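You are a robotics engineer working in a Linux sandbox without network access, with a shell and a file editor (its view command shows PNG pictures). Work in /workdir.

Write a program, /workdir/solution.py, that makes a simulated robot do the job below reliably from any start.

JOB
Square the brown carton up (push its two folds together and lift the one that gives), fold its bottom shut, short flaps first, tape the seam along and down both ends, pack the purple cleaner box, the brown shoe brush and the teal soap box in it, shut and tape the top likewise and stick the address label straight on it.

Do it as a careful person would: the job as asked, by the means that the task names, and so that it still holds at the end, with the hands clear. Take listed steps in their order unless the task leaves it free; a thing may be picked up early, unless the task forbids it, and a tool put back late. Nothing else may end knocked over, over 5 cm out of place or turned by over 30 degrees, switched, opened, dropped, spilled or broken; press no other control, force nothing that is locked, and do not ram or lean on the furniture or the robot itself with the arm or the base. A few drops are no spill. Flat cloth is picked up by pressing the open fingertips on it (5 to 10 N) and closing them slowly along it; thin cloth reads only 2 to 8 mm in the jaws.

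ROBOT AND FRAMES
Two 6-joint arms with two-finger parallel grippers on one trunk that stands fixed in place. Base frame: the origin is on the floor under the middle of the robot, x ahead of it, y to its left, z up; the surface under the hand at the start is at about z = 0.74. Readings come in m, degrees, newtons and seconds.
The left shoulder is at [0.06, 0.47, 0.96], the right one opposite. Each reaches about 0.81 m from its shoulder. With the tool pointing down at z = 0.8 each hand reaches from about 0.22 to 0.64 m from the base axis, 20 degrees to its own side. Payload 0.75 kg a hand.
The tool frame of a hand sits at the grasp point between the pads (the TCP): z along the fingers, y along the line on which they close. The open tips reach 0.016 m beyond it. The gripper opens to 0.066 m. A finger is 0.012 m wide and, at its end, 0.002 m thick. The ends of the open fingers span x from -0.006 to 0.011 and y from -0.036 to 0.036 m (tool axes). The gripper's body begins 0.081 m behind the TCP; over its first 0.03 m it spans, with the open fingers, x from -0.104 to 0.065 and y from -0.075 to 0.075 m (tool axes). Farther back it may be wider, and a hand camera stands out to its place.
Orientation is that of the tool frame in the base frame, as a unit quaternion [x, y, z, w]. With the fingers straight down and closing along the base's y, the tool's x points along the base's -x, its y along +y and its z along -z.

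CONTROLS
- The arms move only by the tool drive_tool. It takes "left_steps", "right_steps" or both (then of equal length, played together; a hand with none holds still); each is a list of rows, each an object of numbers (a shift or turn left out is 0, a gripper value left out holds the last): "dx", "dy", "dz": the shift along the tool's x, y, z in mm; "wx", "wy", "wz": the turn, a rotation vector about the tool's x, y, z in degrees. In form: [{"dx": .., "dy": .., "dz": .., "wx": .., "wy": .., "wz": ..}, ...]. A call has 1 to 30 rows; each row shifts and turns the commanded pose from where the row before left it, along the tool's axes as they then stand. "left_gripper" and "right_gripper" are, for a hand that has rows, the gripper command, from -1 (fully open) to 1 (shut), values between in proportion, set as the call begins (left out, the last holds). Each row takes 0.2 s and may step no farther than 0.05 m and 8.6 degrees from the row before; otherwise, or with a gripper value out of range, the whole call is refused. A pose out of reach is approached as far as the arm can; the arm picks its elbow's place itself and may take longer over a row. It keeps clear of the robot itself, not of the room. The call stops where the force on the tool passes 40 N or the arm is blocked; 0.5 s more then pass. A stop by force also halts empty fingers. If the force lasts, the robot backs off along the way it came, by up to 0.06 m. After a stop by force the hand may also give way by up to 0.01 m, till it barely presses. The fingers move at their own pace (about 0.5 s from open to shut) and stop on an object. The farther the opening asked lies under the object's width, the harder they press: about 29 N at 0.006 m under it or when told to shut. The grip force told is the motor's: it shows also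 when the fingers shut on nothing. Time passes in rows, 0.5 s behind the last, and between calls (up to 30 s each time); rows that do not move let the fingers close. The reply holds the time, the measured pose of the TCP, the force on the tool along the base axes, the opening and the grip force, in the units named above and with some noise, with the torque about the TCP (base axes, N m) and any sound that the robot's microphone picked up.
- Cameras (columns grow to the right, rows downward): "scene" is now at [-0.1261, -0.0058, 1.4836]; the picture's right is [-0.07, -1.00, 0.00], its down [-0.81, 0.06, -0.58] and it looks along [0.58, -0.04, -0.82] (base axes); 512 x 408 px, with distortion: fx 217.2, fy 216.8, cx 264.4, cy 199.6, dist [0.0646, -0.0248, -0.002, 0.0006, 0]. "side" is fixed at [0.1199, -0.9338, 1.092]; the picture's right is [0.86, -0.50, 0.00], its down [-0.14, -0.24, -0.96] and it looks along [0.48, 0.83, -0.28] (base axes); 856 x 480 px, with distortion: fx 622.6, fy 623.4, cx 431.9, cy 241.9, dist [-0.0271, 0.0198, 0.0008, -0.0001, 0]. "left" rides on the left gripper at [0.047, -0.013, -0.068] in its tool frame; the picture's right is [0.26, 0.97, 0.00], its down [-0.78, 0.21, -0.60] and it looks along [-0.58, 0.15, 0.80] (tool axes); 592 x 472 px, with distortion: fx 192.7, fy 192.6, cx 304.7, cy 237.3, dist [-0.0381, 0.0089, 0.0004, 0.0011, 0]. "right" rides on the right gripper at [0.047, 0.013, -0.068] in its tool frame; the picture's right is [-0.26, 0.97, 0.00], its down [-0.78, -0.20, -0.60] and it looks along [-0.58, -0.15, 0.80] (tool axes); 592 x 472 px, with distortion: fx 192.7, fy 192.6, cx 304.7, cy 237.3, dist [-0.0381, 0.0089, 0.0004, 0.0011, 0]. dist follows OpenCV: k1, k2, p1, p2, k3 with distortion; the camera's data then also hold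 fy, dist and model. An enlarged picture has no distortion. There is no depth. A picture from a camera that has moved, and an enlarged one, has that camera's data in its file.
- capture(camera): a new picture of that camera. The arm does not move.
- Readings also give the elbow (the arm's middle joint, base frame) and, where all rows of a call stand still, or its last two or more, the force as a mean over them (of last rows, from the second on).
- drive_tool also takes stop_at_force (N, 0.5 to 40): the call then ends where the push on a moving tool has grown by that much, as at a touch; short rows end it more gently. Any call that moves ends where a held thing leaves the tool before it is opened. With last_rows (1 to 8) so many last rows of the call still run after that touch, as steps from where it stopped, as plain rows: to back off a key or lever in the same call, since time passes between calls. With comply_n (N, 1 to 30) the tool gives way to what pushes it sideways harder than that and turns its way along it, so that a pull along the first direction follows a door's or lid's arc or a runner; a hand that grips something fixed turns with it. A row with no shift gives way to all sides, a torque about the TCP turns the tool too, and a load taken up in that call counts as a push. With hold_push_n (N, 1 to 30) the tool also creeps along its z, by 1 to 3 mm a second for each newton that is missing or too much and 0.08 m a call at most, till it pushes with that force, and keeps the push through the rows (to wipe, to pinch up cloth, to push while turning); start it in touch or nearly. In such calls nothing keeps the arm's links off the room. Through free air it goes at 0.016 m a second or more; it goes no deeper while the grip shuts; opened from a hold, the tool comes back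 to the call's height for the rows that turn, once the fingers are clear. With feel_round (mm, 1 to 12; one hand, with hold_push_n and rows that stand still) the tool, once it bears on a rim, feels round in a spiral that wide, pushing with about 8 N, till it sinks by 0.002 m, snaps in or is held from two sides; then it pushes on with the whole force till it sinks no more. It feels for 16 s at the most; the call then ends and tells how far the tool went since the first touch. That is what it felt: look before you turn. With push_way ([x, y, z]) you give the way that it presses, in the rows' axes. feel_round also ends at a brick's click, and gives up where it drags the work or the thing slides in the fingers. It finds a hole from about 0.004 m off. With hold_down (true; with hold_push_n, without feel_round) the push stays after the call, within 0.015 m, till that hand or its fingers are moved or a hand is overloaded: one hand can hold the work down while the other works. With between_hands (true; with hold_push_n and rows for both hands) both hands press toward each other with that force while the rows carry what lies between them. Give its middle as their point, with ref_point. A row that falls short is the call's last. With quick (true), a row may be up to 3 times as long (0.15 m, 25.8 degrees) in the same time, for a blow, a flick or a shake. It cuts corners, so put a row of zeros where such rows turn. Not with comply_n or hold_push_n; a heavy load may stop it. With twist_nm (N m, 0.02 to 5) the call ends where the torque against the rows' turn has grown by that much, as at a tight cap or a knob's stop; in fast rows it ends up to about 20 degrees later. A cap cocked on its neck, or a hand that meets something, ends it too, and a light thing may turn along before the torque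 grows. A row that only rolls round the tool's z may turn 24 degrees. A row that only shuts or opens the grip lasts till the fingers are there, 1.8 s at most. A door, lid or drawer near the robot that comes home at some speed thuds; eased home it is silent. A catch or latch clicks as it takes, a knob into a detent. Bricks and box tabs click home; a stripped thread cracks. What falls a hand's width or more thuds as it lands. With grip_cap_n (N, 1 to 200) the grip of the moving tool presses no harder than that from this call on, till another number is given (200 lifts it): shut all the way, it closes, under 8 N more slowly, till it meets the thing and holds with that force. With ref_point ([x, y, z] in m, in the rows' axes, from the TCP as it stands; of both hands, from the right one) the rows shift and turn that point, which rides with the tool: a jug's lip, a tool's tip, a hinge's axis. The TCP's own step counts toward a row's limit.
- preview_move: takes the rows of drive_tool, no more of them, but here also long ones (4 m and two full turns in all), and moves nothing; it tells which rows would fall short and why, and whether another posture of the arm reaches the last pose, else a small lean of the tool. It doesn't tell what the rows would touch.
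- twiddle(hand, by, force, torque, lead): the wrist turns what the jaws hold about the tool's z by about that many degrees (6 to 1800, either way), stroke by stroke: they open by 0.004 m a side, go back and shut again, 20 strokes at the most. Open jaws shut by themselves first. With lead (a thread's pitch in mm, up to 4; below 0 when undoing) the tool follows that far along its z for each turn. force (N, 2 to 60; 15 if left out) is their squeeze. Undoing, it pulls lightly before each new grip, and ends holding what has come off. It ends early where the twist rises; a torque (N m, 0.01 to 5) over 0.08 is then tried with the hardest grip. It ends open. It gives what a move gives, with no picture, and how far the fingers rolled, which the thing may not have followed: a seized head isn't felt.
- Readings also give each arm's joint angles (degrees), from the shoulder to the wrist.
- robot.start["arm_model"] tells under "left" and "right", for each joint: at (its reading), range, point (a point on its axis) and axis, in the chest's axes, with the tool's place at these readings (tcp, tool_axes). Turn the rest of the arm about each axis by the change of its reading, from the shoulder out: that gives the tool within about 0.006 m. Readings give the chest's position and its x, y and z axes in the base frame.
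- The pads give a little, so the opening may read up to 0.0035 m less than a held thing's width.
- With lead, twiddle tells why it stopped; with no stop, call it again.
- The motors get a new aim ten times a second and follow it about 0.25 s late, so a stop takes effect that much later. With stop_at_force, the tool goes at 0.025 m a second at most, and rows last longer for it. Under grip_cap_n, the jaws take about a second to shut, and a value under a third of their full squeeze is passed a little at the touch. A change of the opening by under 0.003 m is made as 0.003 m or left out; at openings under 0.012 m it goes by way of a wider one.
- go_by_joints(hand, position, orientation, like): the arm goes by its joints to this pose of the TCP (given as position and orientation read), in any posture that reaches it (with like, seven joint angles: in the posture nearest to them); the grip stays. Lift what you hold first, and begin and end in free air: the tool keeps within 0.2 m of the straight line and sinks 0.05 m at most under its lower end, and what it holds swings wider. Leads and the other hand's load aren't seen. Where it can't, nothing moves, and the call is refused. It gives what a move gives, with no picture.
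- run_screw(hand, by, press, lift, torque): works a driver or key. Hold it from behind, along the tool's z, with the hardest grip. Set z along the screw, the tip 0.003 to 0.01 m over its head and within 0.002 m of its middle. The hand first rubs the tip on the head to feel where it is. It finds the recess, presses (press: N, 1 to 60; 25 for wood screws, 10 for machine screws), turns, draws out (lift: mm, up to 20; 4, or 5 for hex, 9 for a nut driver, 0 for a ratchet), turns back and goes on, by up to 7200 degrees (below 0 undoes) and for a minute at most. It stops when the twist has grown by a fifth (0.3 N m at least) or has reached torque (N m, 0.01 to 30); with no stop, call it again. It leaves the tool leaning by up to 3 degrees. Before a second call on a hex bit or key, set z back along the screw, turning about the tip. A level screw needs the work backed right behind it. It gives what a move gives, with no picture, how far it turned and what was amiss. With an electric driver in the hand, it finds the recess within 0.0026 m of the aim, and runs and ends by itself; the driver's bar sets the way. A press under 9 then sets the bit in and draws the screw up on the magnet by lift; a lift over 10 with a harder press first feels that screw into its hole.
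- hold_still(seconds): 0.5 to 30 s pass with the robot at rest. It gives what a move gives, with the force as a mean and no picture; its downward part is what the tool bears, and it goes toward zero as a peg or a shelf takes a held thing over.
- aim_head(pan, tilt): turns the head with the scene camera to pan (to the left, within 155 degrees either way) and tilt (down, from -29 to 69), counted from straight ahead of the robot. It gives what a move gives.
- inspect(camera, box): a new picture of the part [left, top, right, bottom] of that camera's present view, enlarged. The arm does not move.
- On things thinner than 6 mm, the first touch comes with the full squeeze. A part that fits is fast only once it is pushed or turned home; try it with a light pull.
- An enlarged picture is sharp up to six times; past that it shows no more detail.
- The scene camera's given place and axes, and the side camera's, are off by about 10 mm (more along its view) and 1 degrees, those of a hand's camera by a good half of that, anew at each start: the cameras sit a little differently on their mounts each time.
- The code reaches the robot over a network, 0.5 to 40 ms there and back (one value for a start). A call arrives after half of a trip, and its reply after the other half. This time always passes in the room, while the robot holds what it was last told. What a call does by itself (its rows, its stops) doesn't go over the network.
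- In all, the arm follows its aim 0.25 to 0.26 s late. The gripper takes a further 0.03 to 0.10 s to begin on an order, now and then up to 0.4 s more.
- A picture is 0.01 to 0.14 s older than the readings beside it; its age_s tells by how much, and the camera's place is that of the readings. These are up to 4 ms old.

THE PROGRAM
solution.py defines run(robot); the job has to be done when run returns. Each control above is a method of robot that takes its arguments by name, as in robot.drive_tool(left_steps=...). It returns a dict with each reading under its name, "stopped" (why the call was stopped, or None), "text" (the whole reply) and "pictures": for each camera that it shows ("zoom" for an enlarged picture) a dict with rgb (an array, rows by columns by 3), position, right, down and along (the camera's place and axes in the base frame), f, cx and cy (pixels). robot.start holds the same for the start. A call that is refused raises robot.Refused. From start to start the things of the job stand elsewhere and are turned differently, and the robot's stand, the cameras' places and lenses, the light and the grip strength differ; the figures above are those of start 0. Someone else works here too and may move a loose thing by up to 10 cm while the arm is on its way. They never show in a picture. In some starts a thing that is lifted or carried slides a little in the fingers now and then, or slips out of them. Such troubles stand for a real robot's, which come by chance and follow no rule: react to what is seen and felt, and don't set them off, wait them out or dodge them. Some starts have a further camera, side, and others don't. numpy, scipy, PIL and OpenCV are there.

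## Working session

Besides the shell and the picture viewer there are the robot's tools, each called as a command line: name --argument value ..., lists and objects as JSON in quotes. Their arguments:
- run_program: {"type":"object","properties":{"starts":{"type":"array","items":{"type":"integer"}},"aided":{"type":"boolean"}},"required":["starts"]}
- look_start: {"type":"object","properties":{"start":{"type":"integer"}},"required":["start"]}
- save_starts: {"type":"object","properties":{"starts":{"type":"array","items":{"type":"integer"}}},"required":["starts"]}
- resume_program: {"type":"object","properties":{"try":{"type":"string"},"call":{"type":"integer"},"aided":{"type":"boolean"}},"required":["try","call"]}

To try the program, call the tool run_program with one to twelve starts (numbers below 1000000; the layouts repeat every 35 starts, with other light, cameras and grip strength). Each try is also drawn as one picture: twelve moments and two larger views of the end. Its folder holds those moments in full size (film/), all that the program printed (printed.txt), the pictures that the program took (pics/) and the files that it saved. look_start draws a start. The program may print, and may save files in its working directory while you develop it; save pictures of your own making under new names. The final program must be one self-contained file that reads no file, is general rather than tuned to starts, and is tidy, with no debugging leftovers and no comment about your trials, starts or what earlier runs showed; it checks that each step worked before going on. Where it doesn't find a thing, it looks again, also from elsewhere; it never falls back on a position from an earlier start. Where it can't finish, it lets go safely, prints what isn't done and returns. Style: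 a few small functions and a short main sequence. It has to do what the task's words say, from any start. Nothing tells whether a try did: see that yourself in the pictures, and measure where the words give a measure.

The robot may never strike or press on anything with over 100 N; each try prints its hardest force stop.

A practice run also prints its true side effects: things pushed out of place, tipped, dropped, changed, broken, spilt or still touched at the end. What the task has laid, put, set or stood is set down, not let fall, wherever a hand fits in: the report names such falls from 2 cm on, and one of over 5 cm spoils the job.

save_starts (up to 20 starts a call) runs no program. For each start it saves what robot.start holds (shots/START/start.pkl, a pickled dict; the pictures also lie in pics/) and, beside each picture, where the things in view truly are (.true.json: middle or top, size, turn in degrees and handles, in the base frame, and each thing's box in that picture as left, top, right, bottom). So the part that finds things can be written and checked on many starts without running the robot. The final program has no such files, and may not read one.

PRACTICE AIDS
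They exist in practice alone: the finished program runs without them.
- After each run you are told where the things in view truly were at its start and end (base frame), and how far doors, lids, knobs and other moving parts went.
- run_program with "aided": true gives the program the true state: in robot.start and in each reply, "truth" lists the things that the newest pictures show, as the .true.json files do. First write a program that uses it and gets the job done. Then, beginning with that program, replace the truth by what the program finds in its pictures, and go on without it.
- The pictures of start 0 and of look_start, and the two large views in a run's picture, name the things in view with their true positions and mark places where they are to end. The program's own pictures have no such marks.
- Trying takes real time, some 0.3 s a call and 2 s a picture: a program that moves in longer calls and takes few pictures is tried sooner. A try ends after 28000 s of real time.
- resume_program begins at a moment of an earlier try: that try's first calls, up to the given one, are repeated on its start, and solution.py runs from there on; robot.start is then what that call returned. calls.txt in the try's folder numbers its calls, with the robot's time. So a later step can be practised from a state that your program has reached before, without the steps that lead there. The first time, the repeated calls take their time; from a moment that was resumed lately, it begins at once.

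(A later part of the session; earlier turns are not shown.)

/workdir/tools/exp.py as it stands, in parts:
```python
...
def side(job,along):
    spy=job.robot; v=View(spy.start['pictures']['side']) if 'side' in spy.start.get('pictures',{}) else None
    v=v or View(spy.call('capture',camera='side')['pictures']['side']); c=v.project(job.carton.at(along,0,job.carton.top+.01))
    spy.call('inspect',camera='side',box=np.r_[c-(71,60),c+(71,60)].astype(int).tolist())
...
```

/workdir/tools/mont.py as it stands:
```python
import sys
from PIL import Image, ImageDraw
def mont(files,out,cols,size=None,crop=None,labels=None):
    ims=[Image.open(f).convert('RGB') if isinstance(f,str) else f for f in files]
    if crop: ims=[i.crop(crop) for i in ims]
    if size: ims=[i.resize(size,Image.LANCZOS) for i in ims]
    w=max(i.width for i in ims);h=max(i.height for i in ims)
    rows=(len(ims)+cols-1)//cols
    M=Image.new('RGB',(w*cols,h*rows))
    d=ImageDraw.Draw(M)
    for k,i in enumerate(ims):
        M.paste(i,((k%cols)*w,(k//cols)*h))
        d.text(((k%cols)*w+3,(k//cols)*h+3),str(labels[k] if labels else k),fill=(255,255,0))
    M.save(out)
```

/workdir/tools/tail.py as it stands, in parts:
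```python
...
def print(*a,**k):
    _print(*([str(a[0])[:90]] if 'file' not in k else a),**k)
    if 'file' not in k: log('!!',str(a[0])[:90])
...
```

View /workdir/view/m1.png

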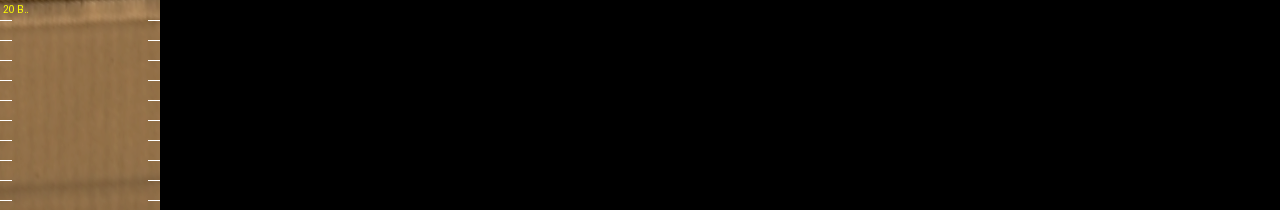

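```bash
cd /workdir; cat src/k_tape.py; cat src/m_main.py
```

```text
# ------------------------------------------------------------------ taping

SEAM = [(along, 0) for along in np.linspace(-.096, .096, 17)]
NEAR_END, FAR_END = ([(along, -.012), (along, -.031)] for along in (-.114, .114))
BESIDE = (-.055, -.045, -.038, .038, .045, .055)


def on_handle(gun, angle=0, reach=ROLLER[0] - GUN_GRIP[0]):
    """The right hand on the gun's handle, with the handle raised by this angle about the nose."""
    grip = GUN_GRIP + vec(ROLLER[0] - GUN_GRIP[0] - reach * cos(angle), 0, GUN_HEIGHT + reach * sin(angle))
    return {RIGHT: rolled_within(RIGHT, (gun.place(grip), rot_z(gun.yaw) @ rot_x(180)), -167, 167)}


def rolling(box, held, along, height, lean, across=0.0):
    """The right hand's pose with the roller at this place over the top, and the handle leant toward the robot."""
    u, w = heading(box.yaw)
    nose = tilted(u, lean)
    R = np.column_stack([nose, np.cross(-w, nose), -w]) @ held[1].T
    return box.at(along, across, box.top + height) - R @ held[0], R


def see_gun(job):
    if not job.rig.holds():
        raise Failed("the tape gun has slipped out")
    return held_gun(job.eyes.from_hand(RIGHT), job.rig.pose(RIGHT))


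def take_gun(job):
    rig = job.rig
    gun = job.gun = job.approach(job.gun, lambda g: raised(on_handle(g), .15), jaws={RIGHT: .055})
    rig.swing(raised(on_handle(gun), .12))
    rig.move(raised(on_handle(gun), .04), settle=True)
    rig.move(on_handle(gun), step=.015, settle=True)
    rig.take([RIGHT], .016, .03)
    job.put_back = lambda: lay_gun_down(job)
    rig.move(*(on_handle(gun, angle) for angle in (15, 30, 45)), raised(on_handle(gun, 40), .1), step=.025)


def lay_gun_down(job):
    """Sets the gun's nose where it lay, and lowers the handle about it."""
    rig, place, roller = job.rig, job.gun_place, see_gun(job)[0]
    rise = job.carton.top + .13 - place_of(RIGHT, rig.joints(RIGHT), roller)[2]
    if rise > 0:
        rig.move({RIGHT: drawn_in(RIGHT, shifted(rig.pose(RIGHT), UP * rise))}, step=.025)
    rig.swing(raised(on_handle(place, 40), .07), roller)
    ahead, _, below = see_gun(job)[0]
    angle, reach = math.degrees(math.atan2(below, ahead)), math.hypot(ahead, below)
    rig.move(raised(on_handle(place, angle, reach), .03), settle=True)
    with suppress(Stopped):
        rig.move(*(raised(on_handle(place, angle * part, reach), .003) for part in (1, .5, 0)), step=.01)
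    job.put_back, job.gun = None, place
    rig.grip({RIGHT: .055})
    rig.move(raised(on_handle(place, 0, reach), .16), step=.03)


class Strip:
    """Leads the roller over a shut carton, from its far end toward the robot."""

    def __init__(self, job):
        self.job, self.rig, self.held = job, job.rig, see_gun(job)

    def pose(self, along, height, lean, across=0.0):
        """The handle leans more than asked where the reach calls for it, as far as the roll clears the carton."""
        for angle in range(lean, max(lean, 8 if height < -.02 else 20) + 1):
            pose = rolling(self.job.carton, self.held, along, height + self.job.roller_error, angle, across)
            if np.linalg.norm(to_wrist(RIGHT, pose)) < .572:
                break
        return {RIGHT: leaning(RIGHT, pose, .599)}

    def roll(self, *places, step=.007, settle=False):
        """Returns what was heard: a rip for each piece that sticks, a snap as the tape is cut."""
        self.rig.heard.clear()
        try:
            self.rig.move(*(self.pose(*place) for place in places), step=step, settle=settle)
        except Stopped:                     # a stop also ends the left hand's push
            self.rig.move(holding_down(self.job.carton), step=.01)
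        return list(self.rig.heard)

    def line_up(self):
        pose = self.rig.pose(RIGHT)
        self.held = lined_up(self.job.eyes.look(pose[0] + pose[1] @ self.held[0] * .3, .22), pose, self.held)

    def hover(self, *place):
        """Brings the roller to a place in free air, and makes up for how the gun has shifted in the jaws."""
        self.rig.swing(self.pose(*place), self.held[0])
        self.held = see_gun(self.job)
        self.line_up()
        self.roll(place, step=.03, settle=True)

    def tack(self):
        """Shuts the right flap with the roller, and fixes both with a short piece; feels the top's height by it."""
        self.hover(.06, .13, 0, -.02)
        self.hover(.06, .075, 0, -.013)
        self.roll((.06, .04, 0, -.013), (.06, .015, 0), (.06, -.012, 0, .002), (-.035, -.012, 0, .003), step=.008)
        roller = place_of(RIGHT, self.rig.joints(RIGHT), see_gun(self.job)[0])
        self.job.roller_error = np.clip(roller[2] - self.job.carton.top - .01, -.02, .008)
        self.roll((-.03, .15, 0), step=.025)

    def far_end(self, again):
        """Rolls up the end that the head does not see; returns whether both pieces were heard to stick."""
        along, top = .089 - .004 * again, .006 + .002 * again
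        self.hover(.15, .06, 0)
        self.roll((.147, -.036, -4), step=.035, settle=True)
        heard = self.roll((along, -.036, -8), (along, top, -8), (.116, top + .006, -5), (.116, .035, 0))
        self.job.find_carton()
        return heard.count("rip") > 1

    def seam(self, again):
        """The arm gives way sideways as it presses; that is measured and made up for as the roller goes."""
        give, w, first = .006, heading(self.job.carton.yaw)[1], .093 + .005 * (again % 2)
        self.hover(first, .035, 0)
        for along in np.linspace(first, -.097, 5):
            self.roll((along, -.011 - .002 * again, 0, np.interp(along, (.05, .09), (.006, .002)) - give), step=.008)
            self.line_up()
            (p, R), (goal, aimed) = self.rig.pose(RIGHT), self.rig.goal(RIGHT)
            give = np.clip((p - goal + (R - aimed) @ self.held[0]) @ w, 0, .012)
        self.roll((-.097, .03, 0), step=.012)

    def near_end(self, again):
        """The roller has to meet the wall just under its edge; each further try aims a little differently."""
        height, across = ((-.008, .006), (-.016, .003), (-.002, .009), (-.022, .006))[again]
        self.hover(-.11, .04, 68)
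        self.roll((-.142, .02, 68), (-.14, height, 68, across - .002), step=.01)
        self.roll((-.098 + .002 * again, height + .002, 70, across), (-.098 + .002 * again, -.028, 70, across))
        self.roll((-.136, -.024, 70), (-.14, -.006, 70), step=.012)

    def tear_off(self):
        """Draws the tape over the blade, and takes the gun out of the head camera's way."""
        self.rig.move(raised({RIGHT: self.rig.goal(RIGHT)}, .14), step=.025)
        self.held = see_gun(self.job)
        self.rig.swing(self.pose(0, .15, 0, -.16), self.held[0])
        self.held = see_gun(self.job)


def taped(view, box, places):
    """For each place on the seam's line, as (along, height): whether it is redder than the card beside it."""
    redness = np.where(np.isin(view.kind, (CARD, TAPE, WOOD)), view.hue[..., 0], np.nan)

    def shown(along, height, acrosses, otherwise):
        points = np.array([box.at(along, across, box.top + height) for across in acrosses])
        return np.nanmedian(np.append(view.sample(redness, points), otherwise))

    return np.array([shown(*place, (.001, .005, .009, .013), 0) > shown(*place, BESIDE, HUES[CARD][0]) + .05
                     for place in places])


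def head_sees(job, places):
    return taped(job.eyes.look(job.carton.at(z=job.carton.top), .2), job.carton, places)


def behind(box):
    """The right hand beyond the far end, with its camera looking back between the open fingers."""
    u = heading(box.yaw)[0]
    pose = leaning(RIGHT, (box.at(.175, -.005, box.top + .005), frame(tilted(u, 12), u)))
    return {RIGHT: rolled_within(RIGHT, pose, -167, 167)}


def far_end_is_taped(job):
    rig, box = job.rig, job.find_carton()
    rig.swing(raised(behind(box), .1), jaws={RIGHT: OPEN})
    rig.move(behind(box), settle=True)
    view = job.eyes.from_hand(RIGHT)
    rig.move(raised(behind(box), .12))
    return taped(view, fitted(view, box), FAR_END).all()


def tack_down(job, strip):
    for _ in range(4):
        if head_sees(job, SEAM[:13]).sum() > 3:
            return job.find_carton(replace(job.carton, right=90))
        strip.tack()
    raise Failed("the tape does not take")


def lay_tape(job):
    """Goes over what is bare till it is taped."""
    strip = Strip(job)
    tack_down(job, strip)
    for _ in range(4):
        again, job.passes = job.passes % 4, job.passes + 1
        if "far end" in job.bare and (strip.far_end(again) or job.passes > 1):
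            job.bare.remove("far end")
        if "seam" in job.bare:
            strip.seam(again)
        if "near end" in job.bare:
            strip.near_end(again)
        strip.tear_off()
        job.find_carton()
        job.bare -= {name for name, places in (("seam", SEAM), ("near end", NEAR_END)) if head_sees(job, places).all()}
        if not job.bare:
            return


def seal(job, shut):
    """Shuts the long flaps, and tapes the seam and both ends while the left hand holds the carton."""
    rig = job.rig
    if job.bare:
        shut(job)
        take_gun(job)
        job.find_carton()
        lay_tape(job)
        lay_gun_down(job)
        lifted = raised({LEFT: rig.pose(LEFT)}, .02)
        rig.move(lifted, raised(backed(lifted, .07), .02), step=.02)
    if not far_end_is_taped(job):
        job.bare.add("far end")
    if job.bare:
        raise Failed("no tape on the " + " and the ".join(sorted(job.bare)))
    job.bare, job.passes = set(STRIP), 0


# ------------------------------------------------------------------ the job

TRIES = 4


def tried(job, move):
    """Whether a move on the way out of trouble succeeded."""
    try:
        move()
    except (Failed, job.robot.Refused) as trouble:
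        print(f"While letting go: {trouble}")
        return False
    return True


def let_go(job):
    """Sets down what the hands hold, and takes them out of the way."""
    rig = job.rig
    for _ in range(TRIES):
        if not job.put_back or not rig.holds() or tried(job, job.put_back):
            break
    job.put_back = None
    for move in (lambda: rig.grip({h: min(rig.width(h) + .03, OPEN) * (rig.width(h) > .002) for h in SIDE}),
                 lambda: rig.move(backed(rig.poses(), .04), step=.02),
                 lambda: rig.move(at_least(rig.poses(), 1.03)),
                 lambda: rig.jump(LEFT, READY[LEFT]), lambda: rig.jump(RIGHT, READY[RIGHT])):
        tried(job, move)


def attempt(job, step, *arguments):
    """Does a step, with a few more tries if it fails."""
    for _ in range(TRIES):
        try:
            return step(job, *arguments)
        except (Failed, job.robot.Refused) as trouble:
            print(f"{step.__name__}: {trouble}")
            let_go(job)
    raise GaveUp


def seal_bottom(job):
    seal(job, shut_long_flaps)


def seal_top(job):
    seal(job, shut_top)


STEPS = [("look the table over", survey), ("clear the work place", clear_table),
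         ("square the carton up", square_up), ("stand it on its top flaps", stand_up),
         ("fold the short bottom flaps", crease_bottom), ("turn it to the gun", turn_to_work),
         ("shut and tape the bottom", seal_bottom), ("turn it over", turn_over), ("open the top", open_top),
         *((f"pack the {name}", pack, name) for name in PACKING),
         ("fold the short top flaps", crease_top), ("shut and tape the top", seal_top),
         ("take the label", take_label), ("stick it on", lay_label), ("press it down", press_label)]


def run(robot):
    job = Job(robot)
    for number, (_, step, *arguments) in enumerate(STEPS):
        try:
            attempt(job, step, *arguments)
        except GaveUp:
            print("Not done: " + "; ".join(name for name, *_ in STEPS[number:]))
            return
    let_go(job)
```

```bash
cd /workdir; cat src/b_robot.py; cat tools/exp.py; cat tools/pr.sh; ls runs 2>/dev/null | tail -5; ls
```

```text
# ------------------------------------------------------------------ the arms

SHOULDER = {LEFT: vec(.06, .47, .96), RIGHT: vec(.06, -.47, .96)}
UPPER_ARM, FOREARM, HAND, KINK = .3059, .3, .2, 11.2
LIMITS = np.array([(-175, 175), (-104, 70), (2, 178), (-175, 175), (-105, 126), (-175, 175)])
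PLAY = vec(.22, .75, .42, .31, .36, .3)     # friction keeps each joint this far behind its aim
STIFFNESS = vec(250, 265, 227, 25, 37, 25)  # N m per radian
FINGERTIP, OPEN = vec(.003, 0, .016), .066
DOWN = np.diag([-1.0, 1.0, -1.0])
REST = {LEFT: (vec(.28, .50, 1.05), DOWN), RIGHT: (vec(.28, -.55, 1.05), DOWN)}
READY = {LEFT: (vec(.28, .28, 1.04), DOWN), RIGHT: (vec(.28, -.36, 1.04), DOWN)}


def forward(hand, q):
    s = -SIDE[hand]
    upper, fore = rot_z(s * q[0]) @ rot_y(q[1] + KINK), rot_z(s * q[0]) @ rot_y(q[1] + q[2])
    R = fore @ rot_z(s * q[3]) @ rot_y(q[4]) @ rot_z(s * q[5])
    return SHOULDER[hand] + upper[:, 2] * UPPER_ARM + fore[:, 2] * FOREARM + R[:, 2] * HAND, R


def place_of(hand, q, point):
    p, R = forward(hand, q)
    return p + R @ point


def to_wrist(hand, pose):
    return pose[0] - pose[1][:, 2] * HAND - SHOULDER[hand]


def inverse(hand, pose, near=None, flipped=False):
    """The joint angles for a pose, or None out of reach. Near, if given, decides on the wrist's posture."""
    d, s = to_wrist(hand, pose), -SIDE[hand]
    span = np.linalg.norm(d)
    if not .1 < span < UPPER_ARM + FOREARM - .002:
        return None
    pan, dip = np.degrees([math.atan2(d[1], d[0]), math.acos(d[2] / span)])
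    upper = dip - math.degrees(math.acos((UPPER_ARM ** 2 + span ** 2 - FOREARM ** 2) / (2 * UPPER_ARM * span)))
    fore = dip + math.degrees(math.acos((FOREARM ** 2 + span ** 2 - UPPER_ARM ** 2) / (2 * FOREARM * span)))
    M = (rot_z(pan) @ rot_y(fore)).T @ pose[1]
    wrist = np.degrees([s * math.atan2(M[1, 2], M[0, 2]), math.acos(np.clip(M[2, 2], -1, 1)),
                        s * math.atan2(M[2, 1], -M[2, 0])])
    q = vec(s * pan, upper - KINK, fore - upper + KINK, *wrist)
    postures = q, wrap(q * vec(1, 1, 1, 1, -1, 1) + vec(0, 0, 0, 180, 0, 180))
    if near is None:
        return postures[flipped]
    return min((near + wrap(k - near) for k in postures), key=lambda k: np.abs(k - near).sum())


def room(q):
    """How far the joints are from their ends."""
    return -99.0 if q is None else float(np.minimum(q - LIMITS[:, 0], LIMITS[:, 1] - q).min())


def off_platform(pose):
    """How much nearer the hand could come to the robot's own platform."""
    x, _, z = pose[0] - pose[1][:, 2] * .12
    return math.hypot(max(x - .17, 0), max(z - .83, 0)) - .09


def reachable(hand, pose):
    """Whether the arm gets there with room to spare."""
    q = inverse(hand, pose)
    return off_platform(pose) > 0 and room(q) > 5 and q[4] > 15 and np.linalg.norm(to_wrist(hand, pose)) < .594


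def spare_reach(hand, pose):
    """Roughly how much farther the arm could go before it is stretched or a joint is at its end."""
    return min(.6 - np.linalg.norm(to_wrist(hand, pose)), room(inverse(hand, pose)) / 400)


def by_tip(point, R):
    return point - R @ FINGERTIP, R


def leaning(hand, pose, span=.588):
    """The pose, with the wrist leant toward the shoulder about the fingertips as far as the reach calls for."""
    tip = pose[0] + pose[1] @ FINGERTIP
    for _ in range(50):
        d = to_wrist(hand, pose)
        if np.linalg.norm(d) < span:
            break
        pose = by_tip(tip, turn(unit(np.cross(pose[1][:, 2], d))) @ pose[1])
    return pose


def drawn_in(hand, pose, span=.57):
    """The pose, shifted on its level toward the shoulder till the arm is no longer stretched."""
    d = to_wrist(hand, pose)
    return shifted(pose, vec(*d[:2], 0) * min(0, math.sqrt(max(span ** 2 - d[2] ** 2, 0)) / math.hypot(*d[:2]) - 1))


def rolled_within(hand, pose, least, most):
    """The pose, turned about the fingers no more than it takes to keep the last joint between these angles."""
    q, middle = inverse(hand, pose), (least + most) / 2
    return pose if q is None else forward(hand, np.r_[q[:5], np.clip(middle + wrap(q[5] - middle), least, most)])


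def raised(waypoint, by):
    """A waypoint that much higher, or shifted by that vector; the hands lean if they have to."""
    return {hand: leaning(hand, shifted(pose, by if np.ndim(by) else UP * by)) for hand, pose in waypoint.items()}


def at_least(waypoint, z):
    """A waypoint with the hands that are lower raised to this height."""
    return {hand: leaning(hand, shifted(pose, UP * max(0, z - pose[0][2]))) for hand, pose in waypoint.items()}


def backed(waypoint, by):
    """A waypoint drawn back along the fingers."""
    return {hand: leaning(hand, shifted(pose, -pose[1][:, 2] * by)) for hand, pose in waypoint.items()}


def pushing(waypoint, force, point=FINGERTIP):
    """The waypoint at which the soft joints make the hands push with this force at this point of the tool."""
    def beyond(hand, pose):
        q = inverse(hand, pose)
        if q is None:
            return pose
        levers = np.degrees([place_of(hand, q + nudge, point) - place_of(hand, q, point) for nudge in np.eye(6)])
        return forward(hand, q + np.degrees(levers @ force / STIFFNESS))

    return {hand: beyond(hand, pose) for hand, pose in waypoint.items()}


def rows_between(a, b, step, angle):
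    distance, rotation = np.linalg.norm(b[0] - a[0]), np.linalg.norm(turn_of(a[1].T @ b[1]))
    return max(1, math.ceil(max(distance / step, rotation / angle) - 1e-6))


class Arm:
    """Where one arm is meant to be, and what is known of its errors."""

    def __init__(self, hand, reply):
        self.hand = hand
        self.offset = np.zeros(6)           # true joint angles minus those read
        self.start_from(reply)

    def reading(self, reply):
        return np.delete(reply[f"{self.hand}_joint angles"], 2)

    def start_from(self, reply):
        self.joints = self.reading(reply) + self.offset
        self.way, self.bias = np.zeros(6), np.zeros(6)
        self.command = self.aim(self.joints)

    def aim(self, q):
        """The command that brings the arm to these joint angles in spite of its weight and friction."""
        upper, fore = sin(q[1] + KINK), sin(q[1] + q[2])
        hand = fore * cos(q[4]) + cos(q[1] + q[2]) * cos(q[3]) * sin(q[4])
        sag = vec(0, 1.17 * upper + .68 * fore + .16 * hand, .32 * fore + .13 * hand, 0, 0, 0)
        play = PLAY + vec(0, .39 * abs(sag[1]), 0, 0, 0, 0)
        return forward(self.hand, q - self.offset + self.bias + play * self.way - sag)

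    def aims(self, path):
        """The commands for a path of joint angles; the first one only takes up the play."""
        commands = []
        for q in path:
            self.way = np.where(np.abs(q - self.joints) > .02, np.sign(q - self.joints), self.way)
            commands += [self.aim(q)] if commands else [self.aim(self.joints), self.aim(q)]
            self.joints = q
        return commands

    def correct(self, error):
        """Pushes on the joints that fell short, and turns gently back those that went too far."""
        back = (error * self.way <= 0) & (np.abs(error) > .15)
        self.bias = np.clip(self.bias + np.where(back, .3, 1) * error, -3, 3)
        self.way = np.where(back, .5 * np.sign(error), self.way)

    def row(self, pose):
        p, R = self.command
        self.command = pose
        step = np.r_[R.T @ (pose[0] - p) * 1000, turn_of(R.T @ pose[1])]
        return dict(zip(("dx", "dy", "dz", "wx", "wy", "wz"), step.tolist()))


class Rig:
    """Moves the hands to true poses. A waypoint is a dict with a pose for one hand or for each."""

    def __init__(self, robot):
        self.robot, self.reply, self.heard = robot, robot.start, []
        self.arms = {hand: Arm(hand, robot.start) for hand in SIDE}
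        self.taken = {}                     # the least width of what each hand took last

    def joints(self, hand):
        return self.arms[hand].reading(self.reply) + self.arms[hand].offset

    def pose(self, hand):
        return forward(hand, self.joints(hand))

    def goal(self, hand):
        return forward(hand, self.arms[hand].joints)

    def poses(self):
        return {hand: self.pose(hand) for hand in SIDE}

    def lag(self, hand):
        """How far something keeps the hand from its goal."""
        return np.linalg.norm(self.pose(hand)[0] - self.goal(hand)[0])

    def width(self, hand):
        return self.reply[f"{hand}_gripper_width"]

    def holds(self):
        return any(self.width(hand) > least for hand, least in self.taken.items())

    def wait(self, seconds):
        self.reply = self.robot.hold_still(seconds=seconds)

    def grip(self, widths):
        """Sets the opening of the jaws; 0 shuts them."""
        self.play({hand: [self.arms[hand].command] * 3 for hand in widths}, widths)

    def take(self, hands, least, most):
        """Shuts the jaws and checks that they hold something of about the right width."""
        self.grip(dict.fromkeys(hands, 0))
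        self.taken = dict.fromkeys(hands, least)
        if not all(least < self.width(hand) < most for hand in hands):
            raise Failed("the jaws did not close on the thing")

    def move(self, *waypoints, step=.04, jaws=None, settle=False):
        """Moves along straight lines, by this step at most in each row."""
        paths = {hand: [self.arms[hand].joints] for waypoint in waypoints for hand in waypoint}
        for waypoint in waypoints:
            starts = {hand: forward(hand, path[-1]) for hand, path in paths.items()}
            rows = max(rows_between(starts[hand], pose, step, 7.5) for hand, pose in waypoint.items())
            for row, (hand, path) in itertools.product(range(rows), paths.items()):
                q = inverse(hand, blend(starts[hand], waypoint.get(hand, starts[hand]), (row + 1) / rows), path[-1])
                if room(q) < 1:
                    raise Failed(f"the {hand} arm does not reach")
                path.append(q)
        self.follow(paths, jaws, settle)

    def swing(self, waypoint, point=np.zeros(3), jaws=None, settle=False, flipped=False):
        """Turns the wrist joints evenly to a pose, while a point in the tool's frame goes straight there."""
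        ends = {hand: inverse(hand, pose, flipped=flipped) for hand, pose in waypoint.items()}
        for hand, q in ends.items():
            if room(q) < 1:
                raise Failed(f"the {hand} arm does not reach")
            self.arms[hand].bias *= .5
        rows = max(max(math.ceil(np.abs(q - self.arms[hand].joints).max() / 7),
                       rows_between(self.goal(hand), waypoint[hand], .04, 7.5)) for hand, q in ends.items())
        self.follow({hand: straightened(hand, np.linspace(self.arms[hand].joints, q, rows + 1), point)
                     for hand, q in ends.items()}, jaws, settle)

    def touch(self, waypoint):
        """Lowers the hands in small steps till they are held up; returns how far above these poses that is."""
        def heights():
            return {hand: self.pose(hand)[0][2] - pose[0][2] for hand, pose in waypoint.items()}

        self.move(raised(waypoint, .008), step=.015)
        free = waypoint
        for height in np.arange(.004, -.021, -.004):
            before = heights()
            self.move(raised(free, height))
            now = heights()
            free = {hand: free[hand] for hand in free if now[hand] < max(before[hand] - .0015, height + .002)}
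            if not free:
                return now
        raise Failed("the fingertips feel nothing")

    def follow(self, paths, jaws, settle):
        self.play({hand: self.arms[hand].aims(path[1:]) for hand, path in paths.items()}, jaws)
        for hand in paths:                  # the arm may have flipped its wrist on the way
            q = inverse(hand, self.goal(hand), self.joints(hand))
            self.arms[hand].joints = self.arms[hand].joints if q is None else q
        for _ in range(2 if settle else 0):
            off = [hand for hand in paths if self.lag(hand) > .002]
            for arm in map(self.arms.get, off):
                arm.correct(arm.joints - self.joints(arm.hand))
            if off:
                self.play({hand: [self.arms[hand].aim(self.arms[hand].joints)] for hand in off})

    def play(self, commands, jaws=None):
        """Sends commanded poses as rows, in as many calls as they need."""
        jaws = jaws or {}
        count = max(map(len, commands.values()))
        commands = {hand: [self.arms[hand].command] * count for hand in jaws} | commands
        rows, last = [], {hand: self.arms[hand].command for hand in commands}
        for poses in zip(*commands.values()):
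            poses = dict(zip(commands, poses))
            parts = max(rows_between(last[hand], pose, .049, 8.5) for hand, pose in poses.items())
            rows += [{h: blend(last[h], pose, (i + 1) / parts) for h, pose in poses.items()} for i in range(parts)]
            last = poses
        grippers = {f"{hand}_gripper": 1 - 2 * min(width / OPEN, 1) for hand, width in jaws.items()}
        for first in range(0, len(rows), 30):
            steps = {f"{h}_steps": [self.arms[h].row(row[h]) for row in rows[first:first + 30]] for h in commands}
            self.reply = self.robot.drive_tool(**steps, **grippers)
            self.heard += re.findall(r"\b(rip|snap)\b", self.reply["text"])
            trouble = self.reply["stopped"] or "out of reach" in self.reply["text"] and "a pose is out of reach"
            if trouble:
                for hand in SIDE if self.reply["stopped"] else commands:
                    self.arms[hand].start_from(self.reply)
                raise (Failed if "left the tool" in trouble else Stopped)(trouble)

    def jump(self, hand, pose, flipped=False):
        """Goes by the joints through free air; this also clears any drift of the commanded pose."""
        arm = self.arms[hand]
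        q = inverse(hand, pose, flipped=flipped)
        p, R = forward(hand, q - arm.offset)
        self.reply = self.robot.go_by_joints(hand=hand, position=p.tolist(), like=np.insert(q, 2, 0).tolist(),
                                             orientation=Rotation.from_matrix(R).as_quat().tolist())
        arm.start_from(self.reply)
        if self.reply["stopped"]:
            raise Failed(self.reply["stopped"])
        arm.joints, arm.command = q, (p, R)


def straightened(hand, path, point):
    """A path of joint angles on which a point in the tool's frame goes straight, unless that stretches the arm."""
    line = np.linspace(place_of(hand, path[0], point), place_of(hand, path[-1], point), len(path))
    least_bend = min(KINK + 35, path[0][2], path[-1][2])
    for q, target in zip(path[1:-1], line[1:-1]):
        for joints in (3, 3, 3, 2):
            here = place_of(hand, q, point)
            J = np.column_stack([place_of(hand, q + nudge, point) - here for nudge in np.eye(6)[:joints]])
            q[:joints] += np.linalg.solve(J.T @ J + 2e-7 * np.eye(joints), J.T @ (target - here))
            q[2] = max(q[2], least_bend)
    return path
def probe(job,strip,*place):
    h=strip.roll(place,step=.007); spy=job.robot; job.eyes.look(job.carton.at(z=.83),.27); t=true_roller(job); rig=job.rig
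    held=held_gun(job.eyes.from_hand(RIGHT),rig.pose(RIGHT)); u,w=heading(job.carton.yaw); R=rig.pose(RIGHT)[1]
    log(f'P {[round(1000*place[0]),round(1000*place[1]),place[2]]} pic{spy.pics} TRUE{np.round(1000*t[0]).astype(int)} {t[1]:.0f} lean{t[2]:.1f} armlean{math.degrees(math.asin(R@strip.held[1][:,0]@u)):.1f} skew{math.degrees(math.asin(held[1][1,0])):.0f} sag{math.degrees(math.asin(held[1][2,0])):.0f} w{1000*rig.width(RIGHT):.1f} F{np.array(rig.reply["right_contact_force"])@u:.0f} T{np.array(rig.reply["right_ft_torque"])@w:.2f}',h,carton_text(spy.T)[:48])
def e_far(job):
    shut_long_flaps(job); take_gun(job); job.find_carton(); strip=Strip(job); tack_down(job,strip)
    strip.hover(.15,.06,0); strip.roll((.147,-.04,-4),step=.035,settle=True)
    for a in np.arange(.135,.086,-.006): probe(job,strip,a,-.04,-8)
    for z in np.arange(-.034,.015,.006): probe(job,strip,.087,z,-8)
    strip.roll((.116,.02,-5),(.116,.035,0))
    strip.hover(-.11,.04,68); strip.roll((-.142,.02,68),(-.14,-.008,68,.004),step=.01)
    for a in np.arange(-.134,-.095,.006): probe(job,strip,a,-.007,70,.006)
    for z in np.arange(-.013,-.04,-.006): probe(job,strip,-.098,z,70,.006)
    strip.roll((-.136,-.024,70),(-.14,-.006,70),step=.012); strip.tear_off(); job.find_carton(); head_sees(job,NEAR_END)
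    lay_gun_down(job); lifted=raised({LEFT:job.rig.pose(LEFT)},.02); job.rig.move(lifted,raised(backed(lifted,.07),.02),step=.02); far_end_is_taped(job)
def begin(job):
    shut_long_flaps(job); take_gun(job); job.find_carton(); strip=Strip(job); tack_down(job,strip); return strip
def finish(job,strip):
    strip.tear_off(); job.find_carton(); head_sees(job,NEAR_END)
    lay_gun_down(job); lifted=raised({LEFT:job.rig.pose(LEFT)},.02); job.rig.move(lifted,raised(backed(lifted,.07),.02),step=.02); far_end_is_taped(job)
def e_a(job):
    strip=begin(job)
    strip.hover(.15,.06,0); strip.roll((.147,-.04,-4),step=.035,settle=True)
    for p in ((.09,-.04,-8),(.083,-.02,-10),(.076,0,-12),(.069,.02,-14),(.069,.035,-14)): probe(job,strip,*p)
    job.find_carton()
    strip.hover(-.11,.04,68); strip.roll((-.142,.02,68),(-.14,-.018,68,.004),step=.01)
    for p in ((-.128,-.018,76,.006),(-.106,-.018,80,.006),(-.103,-.002,80,.006),(-.1,.014,80,.006),(-.097,.03,80,.006),(-.097,.045,80,.006),(-.1,.06,76,.006)): probe(job,strip,*p)
    finish(job,strip)
def side(job,along):
    spy=job.robot; v=View(spy.start['pictures']['side']) if 'side' in spy.start.get('pictures',{}) else None
    v=v or View(spy.call('capture',camera='side')['pictures']['side']); c=v.project(job.carton.at(along,0,job.carton.top+.01))
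    spy.call('inspect',camera='side',box=np.r_[c-(71,60),c+(71,60)].astype(int).tolist())
def e_b(job):
    strip=begin(job)
    strip.hover(.15,.06,0); strip.roll((.147,-.006,-4),step=.035,settle=True)
    for p in ((.12,-.006,-4),(.105,-.006,-6),(.09,-.004,-8),(.09,-.016,-8),(.09,-.028,-8),(.09,-.042,-8),(.1,-.03,-8),(.1,-.01,-8),(.14,-.008,-4)): probe(job,strip,*p); side(job,.125)
    for z in(-.008,-.027,-.046): log('P peck',z,strip.roll((.14,z,-4),step=.02),strip.roll((.1,z,-6),(.14,z,-4),step=.03))
    strip.roll((.14,.04,0),step=.03); job.find_carton()
    finish(job,strip)
grep "^P \|bare\|Error\|stopped\|reach\|!!\|body" /workdir/runs/$(printf %03d $1)_start*/log.txt | grep -v " tack " | sed -E 's/ +/ /g; s/\[ /[/g; s/uz.*//; s/pic[0-9]* //' | cut -c1-170; python t32.py $1 far >/dev/null; cp ../view/m1.png ../view/m2.png; python t32.py $1 near >/dev/null
python - <<'F'
import cv2,numpy as np
for n,f in(('far','m2'),('near','m1')):
    im=cv2.imread(f'/workdir/view/{f}.png').astype(float)+1; r=np.log(im[...,2]/im[...,0])
    print(n,''.join('#' if r[y-6:y+6,70:90].mean()-r[y-6:y+6,14:24].mean()>.2 else '.' for y in(44,82,122)))
F
086_start29
086_start30
087_start20
088_start20
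089_start20
__pycache__
exp1.py
exp2.py
exp3.py
exp4.py
exp5.py
exp6.py
exp7.py
exp8.py
exp9.py
exp_gun.py
lib0.py
lib1.py
pics
runs
shots
solution.py
src
start0
tools
view
```

```bash
cd /workdir; ls runs/089_start20/ runs/089_start20/pics | head -80; grep "^P " runs/089_start20/log.txt | sed -E 's/ +/ /g; s/\[ /[/g; s/uz.*//' | cut -c1-150; cat tools/v.py
```

```text
runs/089_start20/:
calls.txt
data.pkl
film
film.png
finds.pkl
lines.pkl
log.txt
pics
printed.txt
solution.py
taped.pkl

runs/089_start20/pics:
202_zoom.json
202_zoom.png
205_zoom.json
205_zoom.png
213_zoom.json
213_zoom.png
215_zoom.json
215_zoom.png
222_zoom.json
222_zoom.png
223_right.json
223_right.png
224_zoom.json
224_zoom.png
227_right.json
227_right.png
228_zoom.json
228_zoom.png
233_right.json
233_right.png
234_zoom.json
234_zoom.png
239_right.json
239_right.png
241_zoom.json
241_zoom.png
242_zoom.json
242_zoom.png
244_right.json
244_right.png
245_zoom.json
245_zoom.png
254_zoom.json
254_zoom.png
255_right.json
255_right.png
256_side.json
256_side.png
257_zoom.json
257_zoom.png
259_zoom.json
259_zoom.png
260_right.json
260_right.png
261_side.json
261_side.png
262_zoom.json
262_zoom.png
264_zoom.json
264_zoom.png
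265_right.json
265_right.png
266_side.json
266_side.png
267_zoom.json
267_zoom.png
269_zoom.json
269_zoom.png
270_right.json
270_right.png
271_side.json
271_side.png
272_zoom.json
272_zoom.png
274_zoom.json
274_zoom.png
P [120, -6, -4] pic10 TRUE[124 2 -6] -0 lean-4.1 armlean-3.8 skew2 sag45 w22.0 F20 T0.22 [] c[0.349 -0.083 0.861] yaw-18.9 
P [105, -6, -6] pic12 TRUE[126 1 -9] -0 lean-1.6 armlean-5.0 skew-3 sag47 w22.0 F20 T-0.68 [] c[0.349 -0.083 0.861] yaw-18.9 
P [90, -4, -8] pic14 TRUE[125 0 -11] -0 lean0.3 armlean-6.4 skew-7 sag48 w22.7 F20 T-0.76 [] c[0.349 -0.083 0.861] yaw-18.9 
P [90, -16, -8] pic16 TRUE[126 3 -22] 1 lean0.7 armlean-6.5 skew-9 sag52 w22.7 F20 T-0.37 [] c[0.349 -0.083 0.861] yaw-18.9 
P [90, -28, -8] pic18 TRUE[126 2 -33] 0 lean0.8 armlean-6.4 skew-9 sag51 w22.7 F20 T-0.42 [] c[0.349 -0.083 0.861] yaw-18.9 
P [90, -42, -8] pic20 TRUE[126 3 -46] 1 lean0.7 armlean-6.4 skew-9 sag51 w22.7 F6 T-0.33 [] c[0.349 -0.083 0.861] yaw-19.0 
P [100, -30, -8] pic22 TRUE[125 2 -36] 0 lean-0.9 armlean-8.0 skew-6 sag48 w22.7 F-15 T-0.18 [] c[0.349 -0.083 0.861] yaw-19.0 
P [100, -10, -8] pic24 TRUE[125 1 -16] -0 lean-1.5 armlean-7.8 skew-6 sag46 w22.7 F-15 T-0.16 [] c[0.349 -0.083 0.861] yaw-19.0 
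P [140, -8, -4] pic26 TRUE[150 2 -10] -0 lean-1.6 armlean-4.0 skew-2 sag48 w22.0 F-17 T0.01 [] c[0.349 -0.083 0.861] yaw-19.0 
P peck -0.008 [] []
P peck -0.027 [] []
P peck -0.046 [] []
"""v.py RUN [kind] [idx list] [cols] [scale] -> view/m1.png"""
import sys,glob; sys.path.insert(0,'/workdir/tools')
from mont import mont
from PIL import Image
run=sorted(glob.glob("/workdir/runs/*"))[-1] if sys.argv[1]=="last" else sorted(glob.glob(f"/workdir/runs/{int(sys.argv[1]):03d}_*"))[0] if sys.argv[1].isdigit() else sys.argv[1]
kind=sys.argv[2] if len(sys.argv)>2 else 'zoom'
f=sorted(glob.glob(f'{run}/film/*.png')) if kind=='film' else sorted(glob.glob(f'{run}/pics/*{kind}.png')) if not kind.startswith('/') else sorted(glob.glob(f'{run}{kind}'))
idx=eval(sys.argv[3]) if len(sys.argv)>3 and sys.argv[3]!='-' else range(len(f))
f=[f[i] for i in idx if -len(f)<=i<len(f)]
cols=int(sys.argv[4]) if len(sys.argv)>4 else 3
sc=float(sys.argv[5]) if len(sys.argv)>5 else .7
ims=[Image.open(x).convert('RGB') for x in f]; ims=[i.resize((int(i.width*sc),int(i.height*sc)),Image.LANCZOS) for i in ims]
mont(ims,'/workdir/view/m1.png',cols,labels=[x.split('/')[-1][:-4] for x in f]); print(len(f),run)
```

```bash
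cd /workdir/tools; python - <<'F'
import glob
from mont import mont
from PIL import Image
d='/workdir/runs/089_start20/pics/'
sides=[int(x.split('/')[-1][:3]) for x in sorted(glob.glob(d+'*side.png'))]
f=[d+f'{n+1:03d}_zoom.png' for n in sides]
print(sides)
ims=[Image.open(f[i]).convert('RGB') for i in (0,2,4,5,7,8)]
mont(ims,'/workdir/view/m1.png',3,labels=[str(i) for i in (0,2,4,5,7,8)])
F
```

```text
[256, 261, 266, 271, 276, 281, 286, 291, 296]
```

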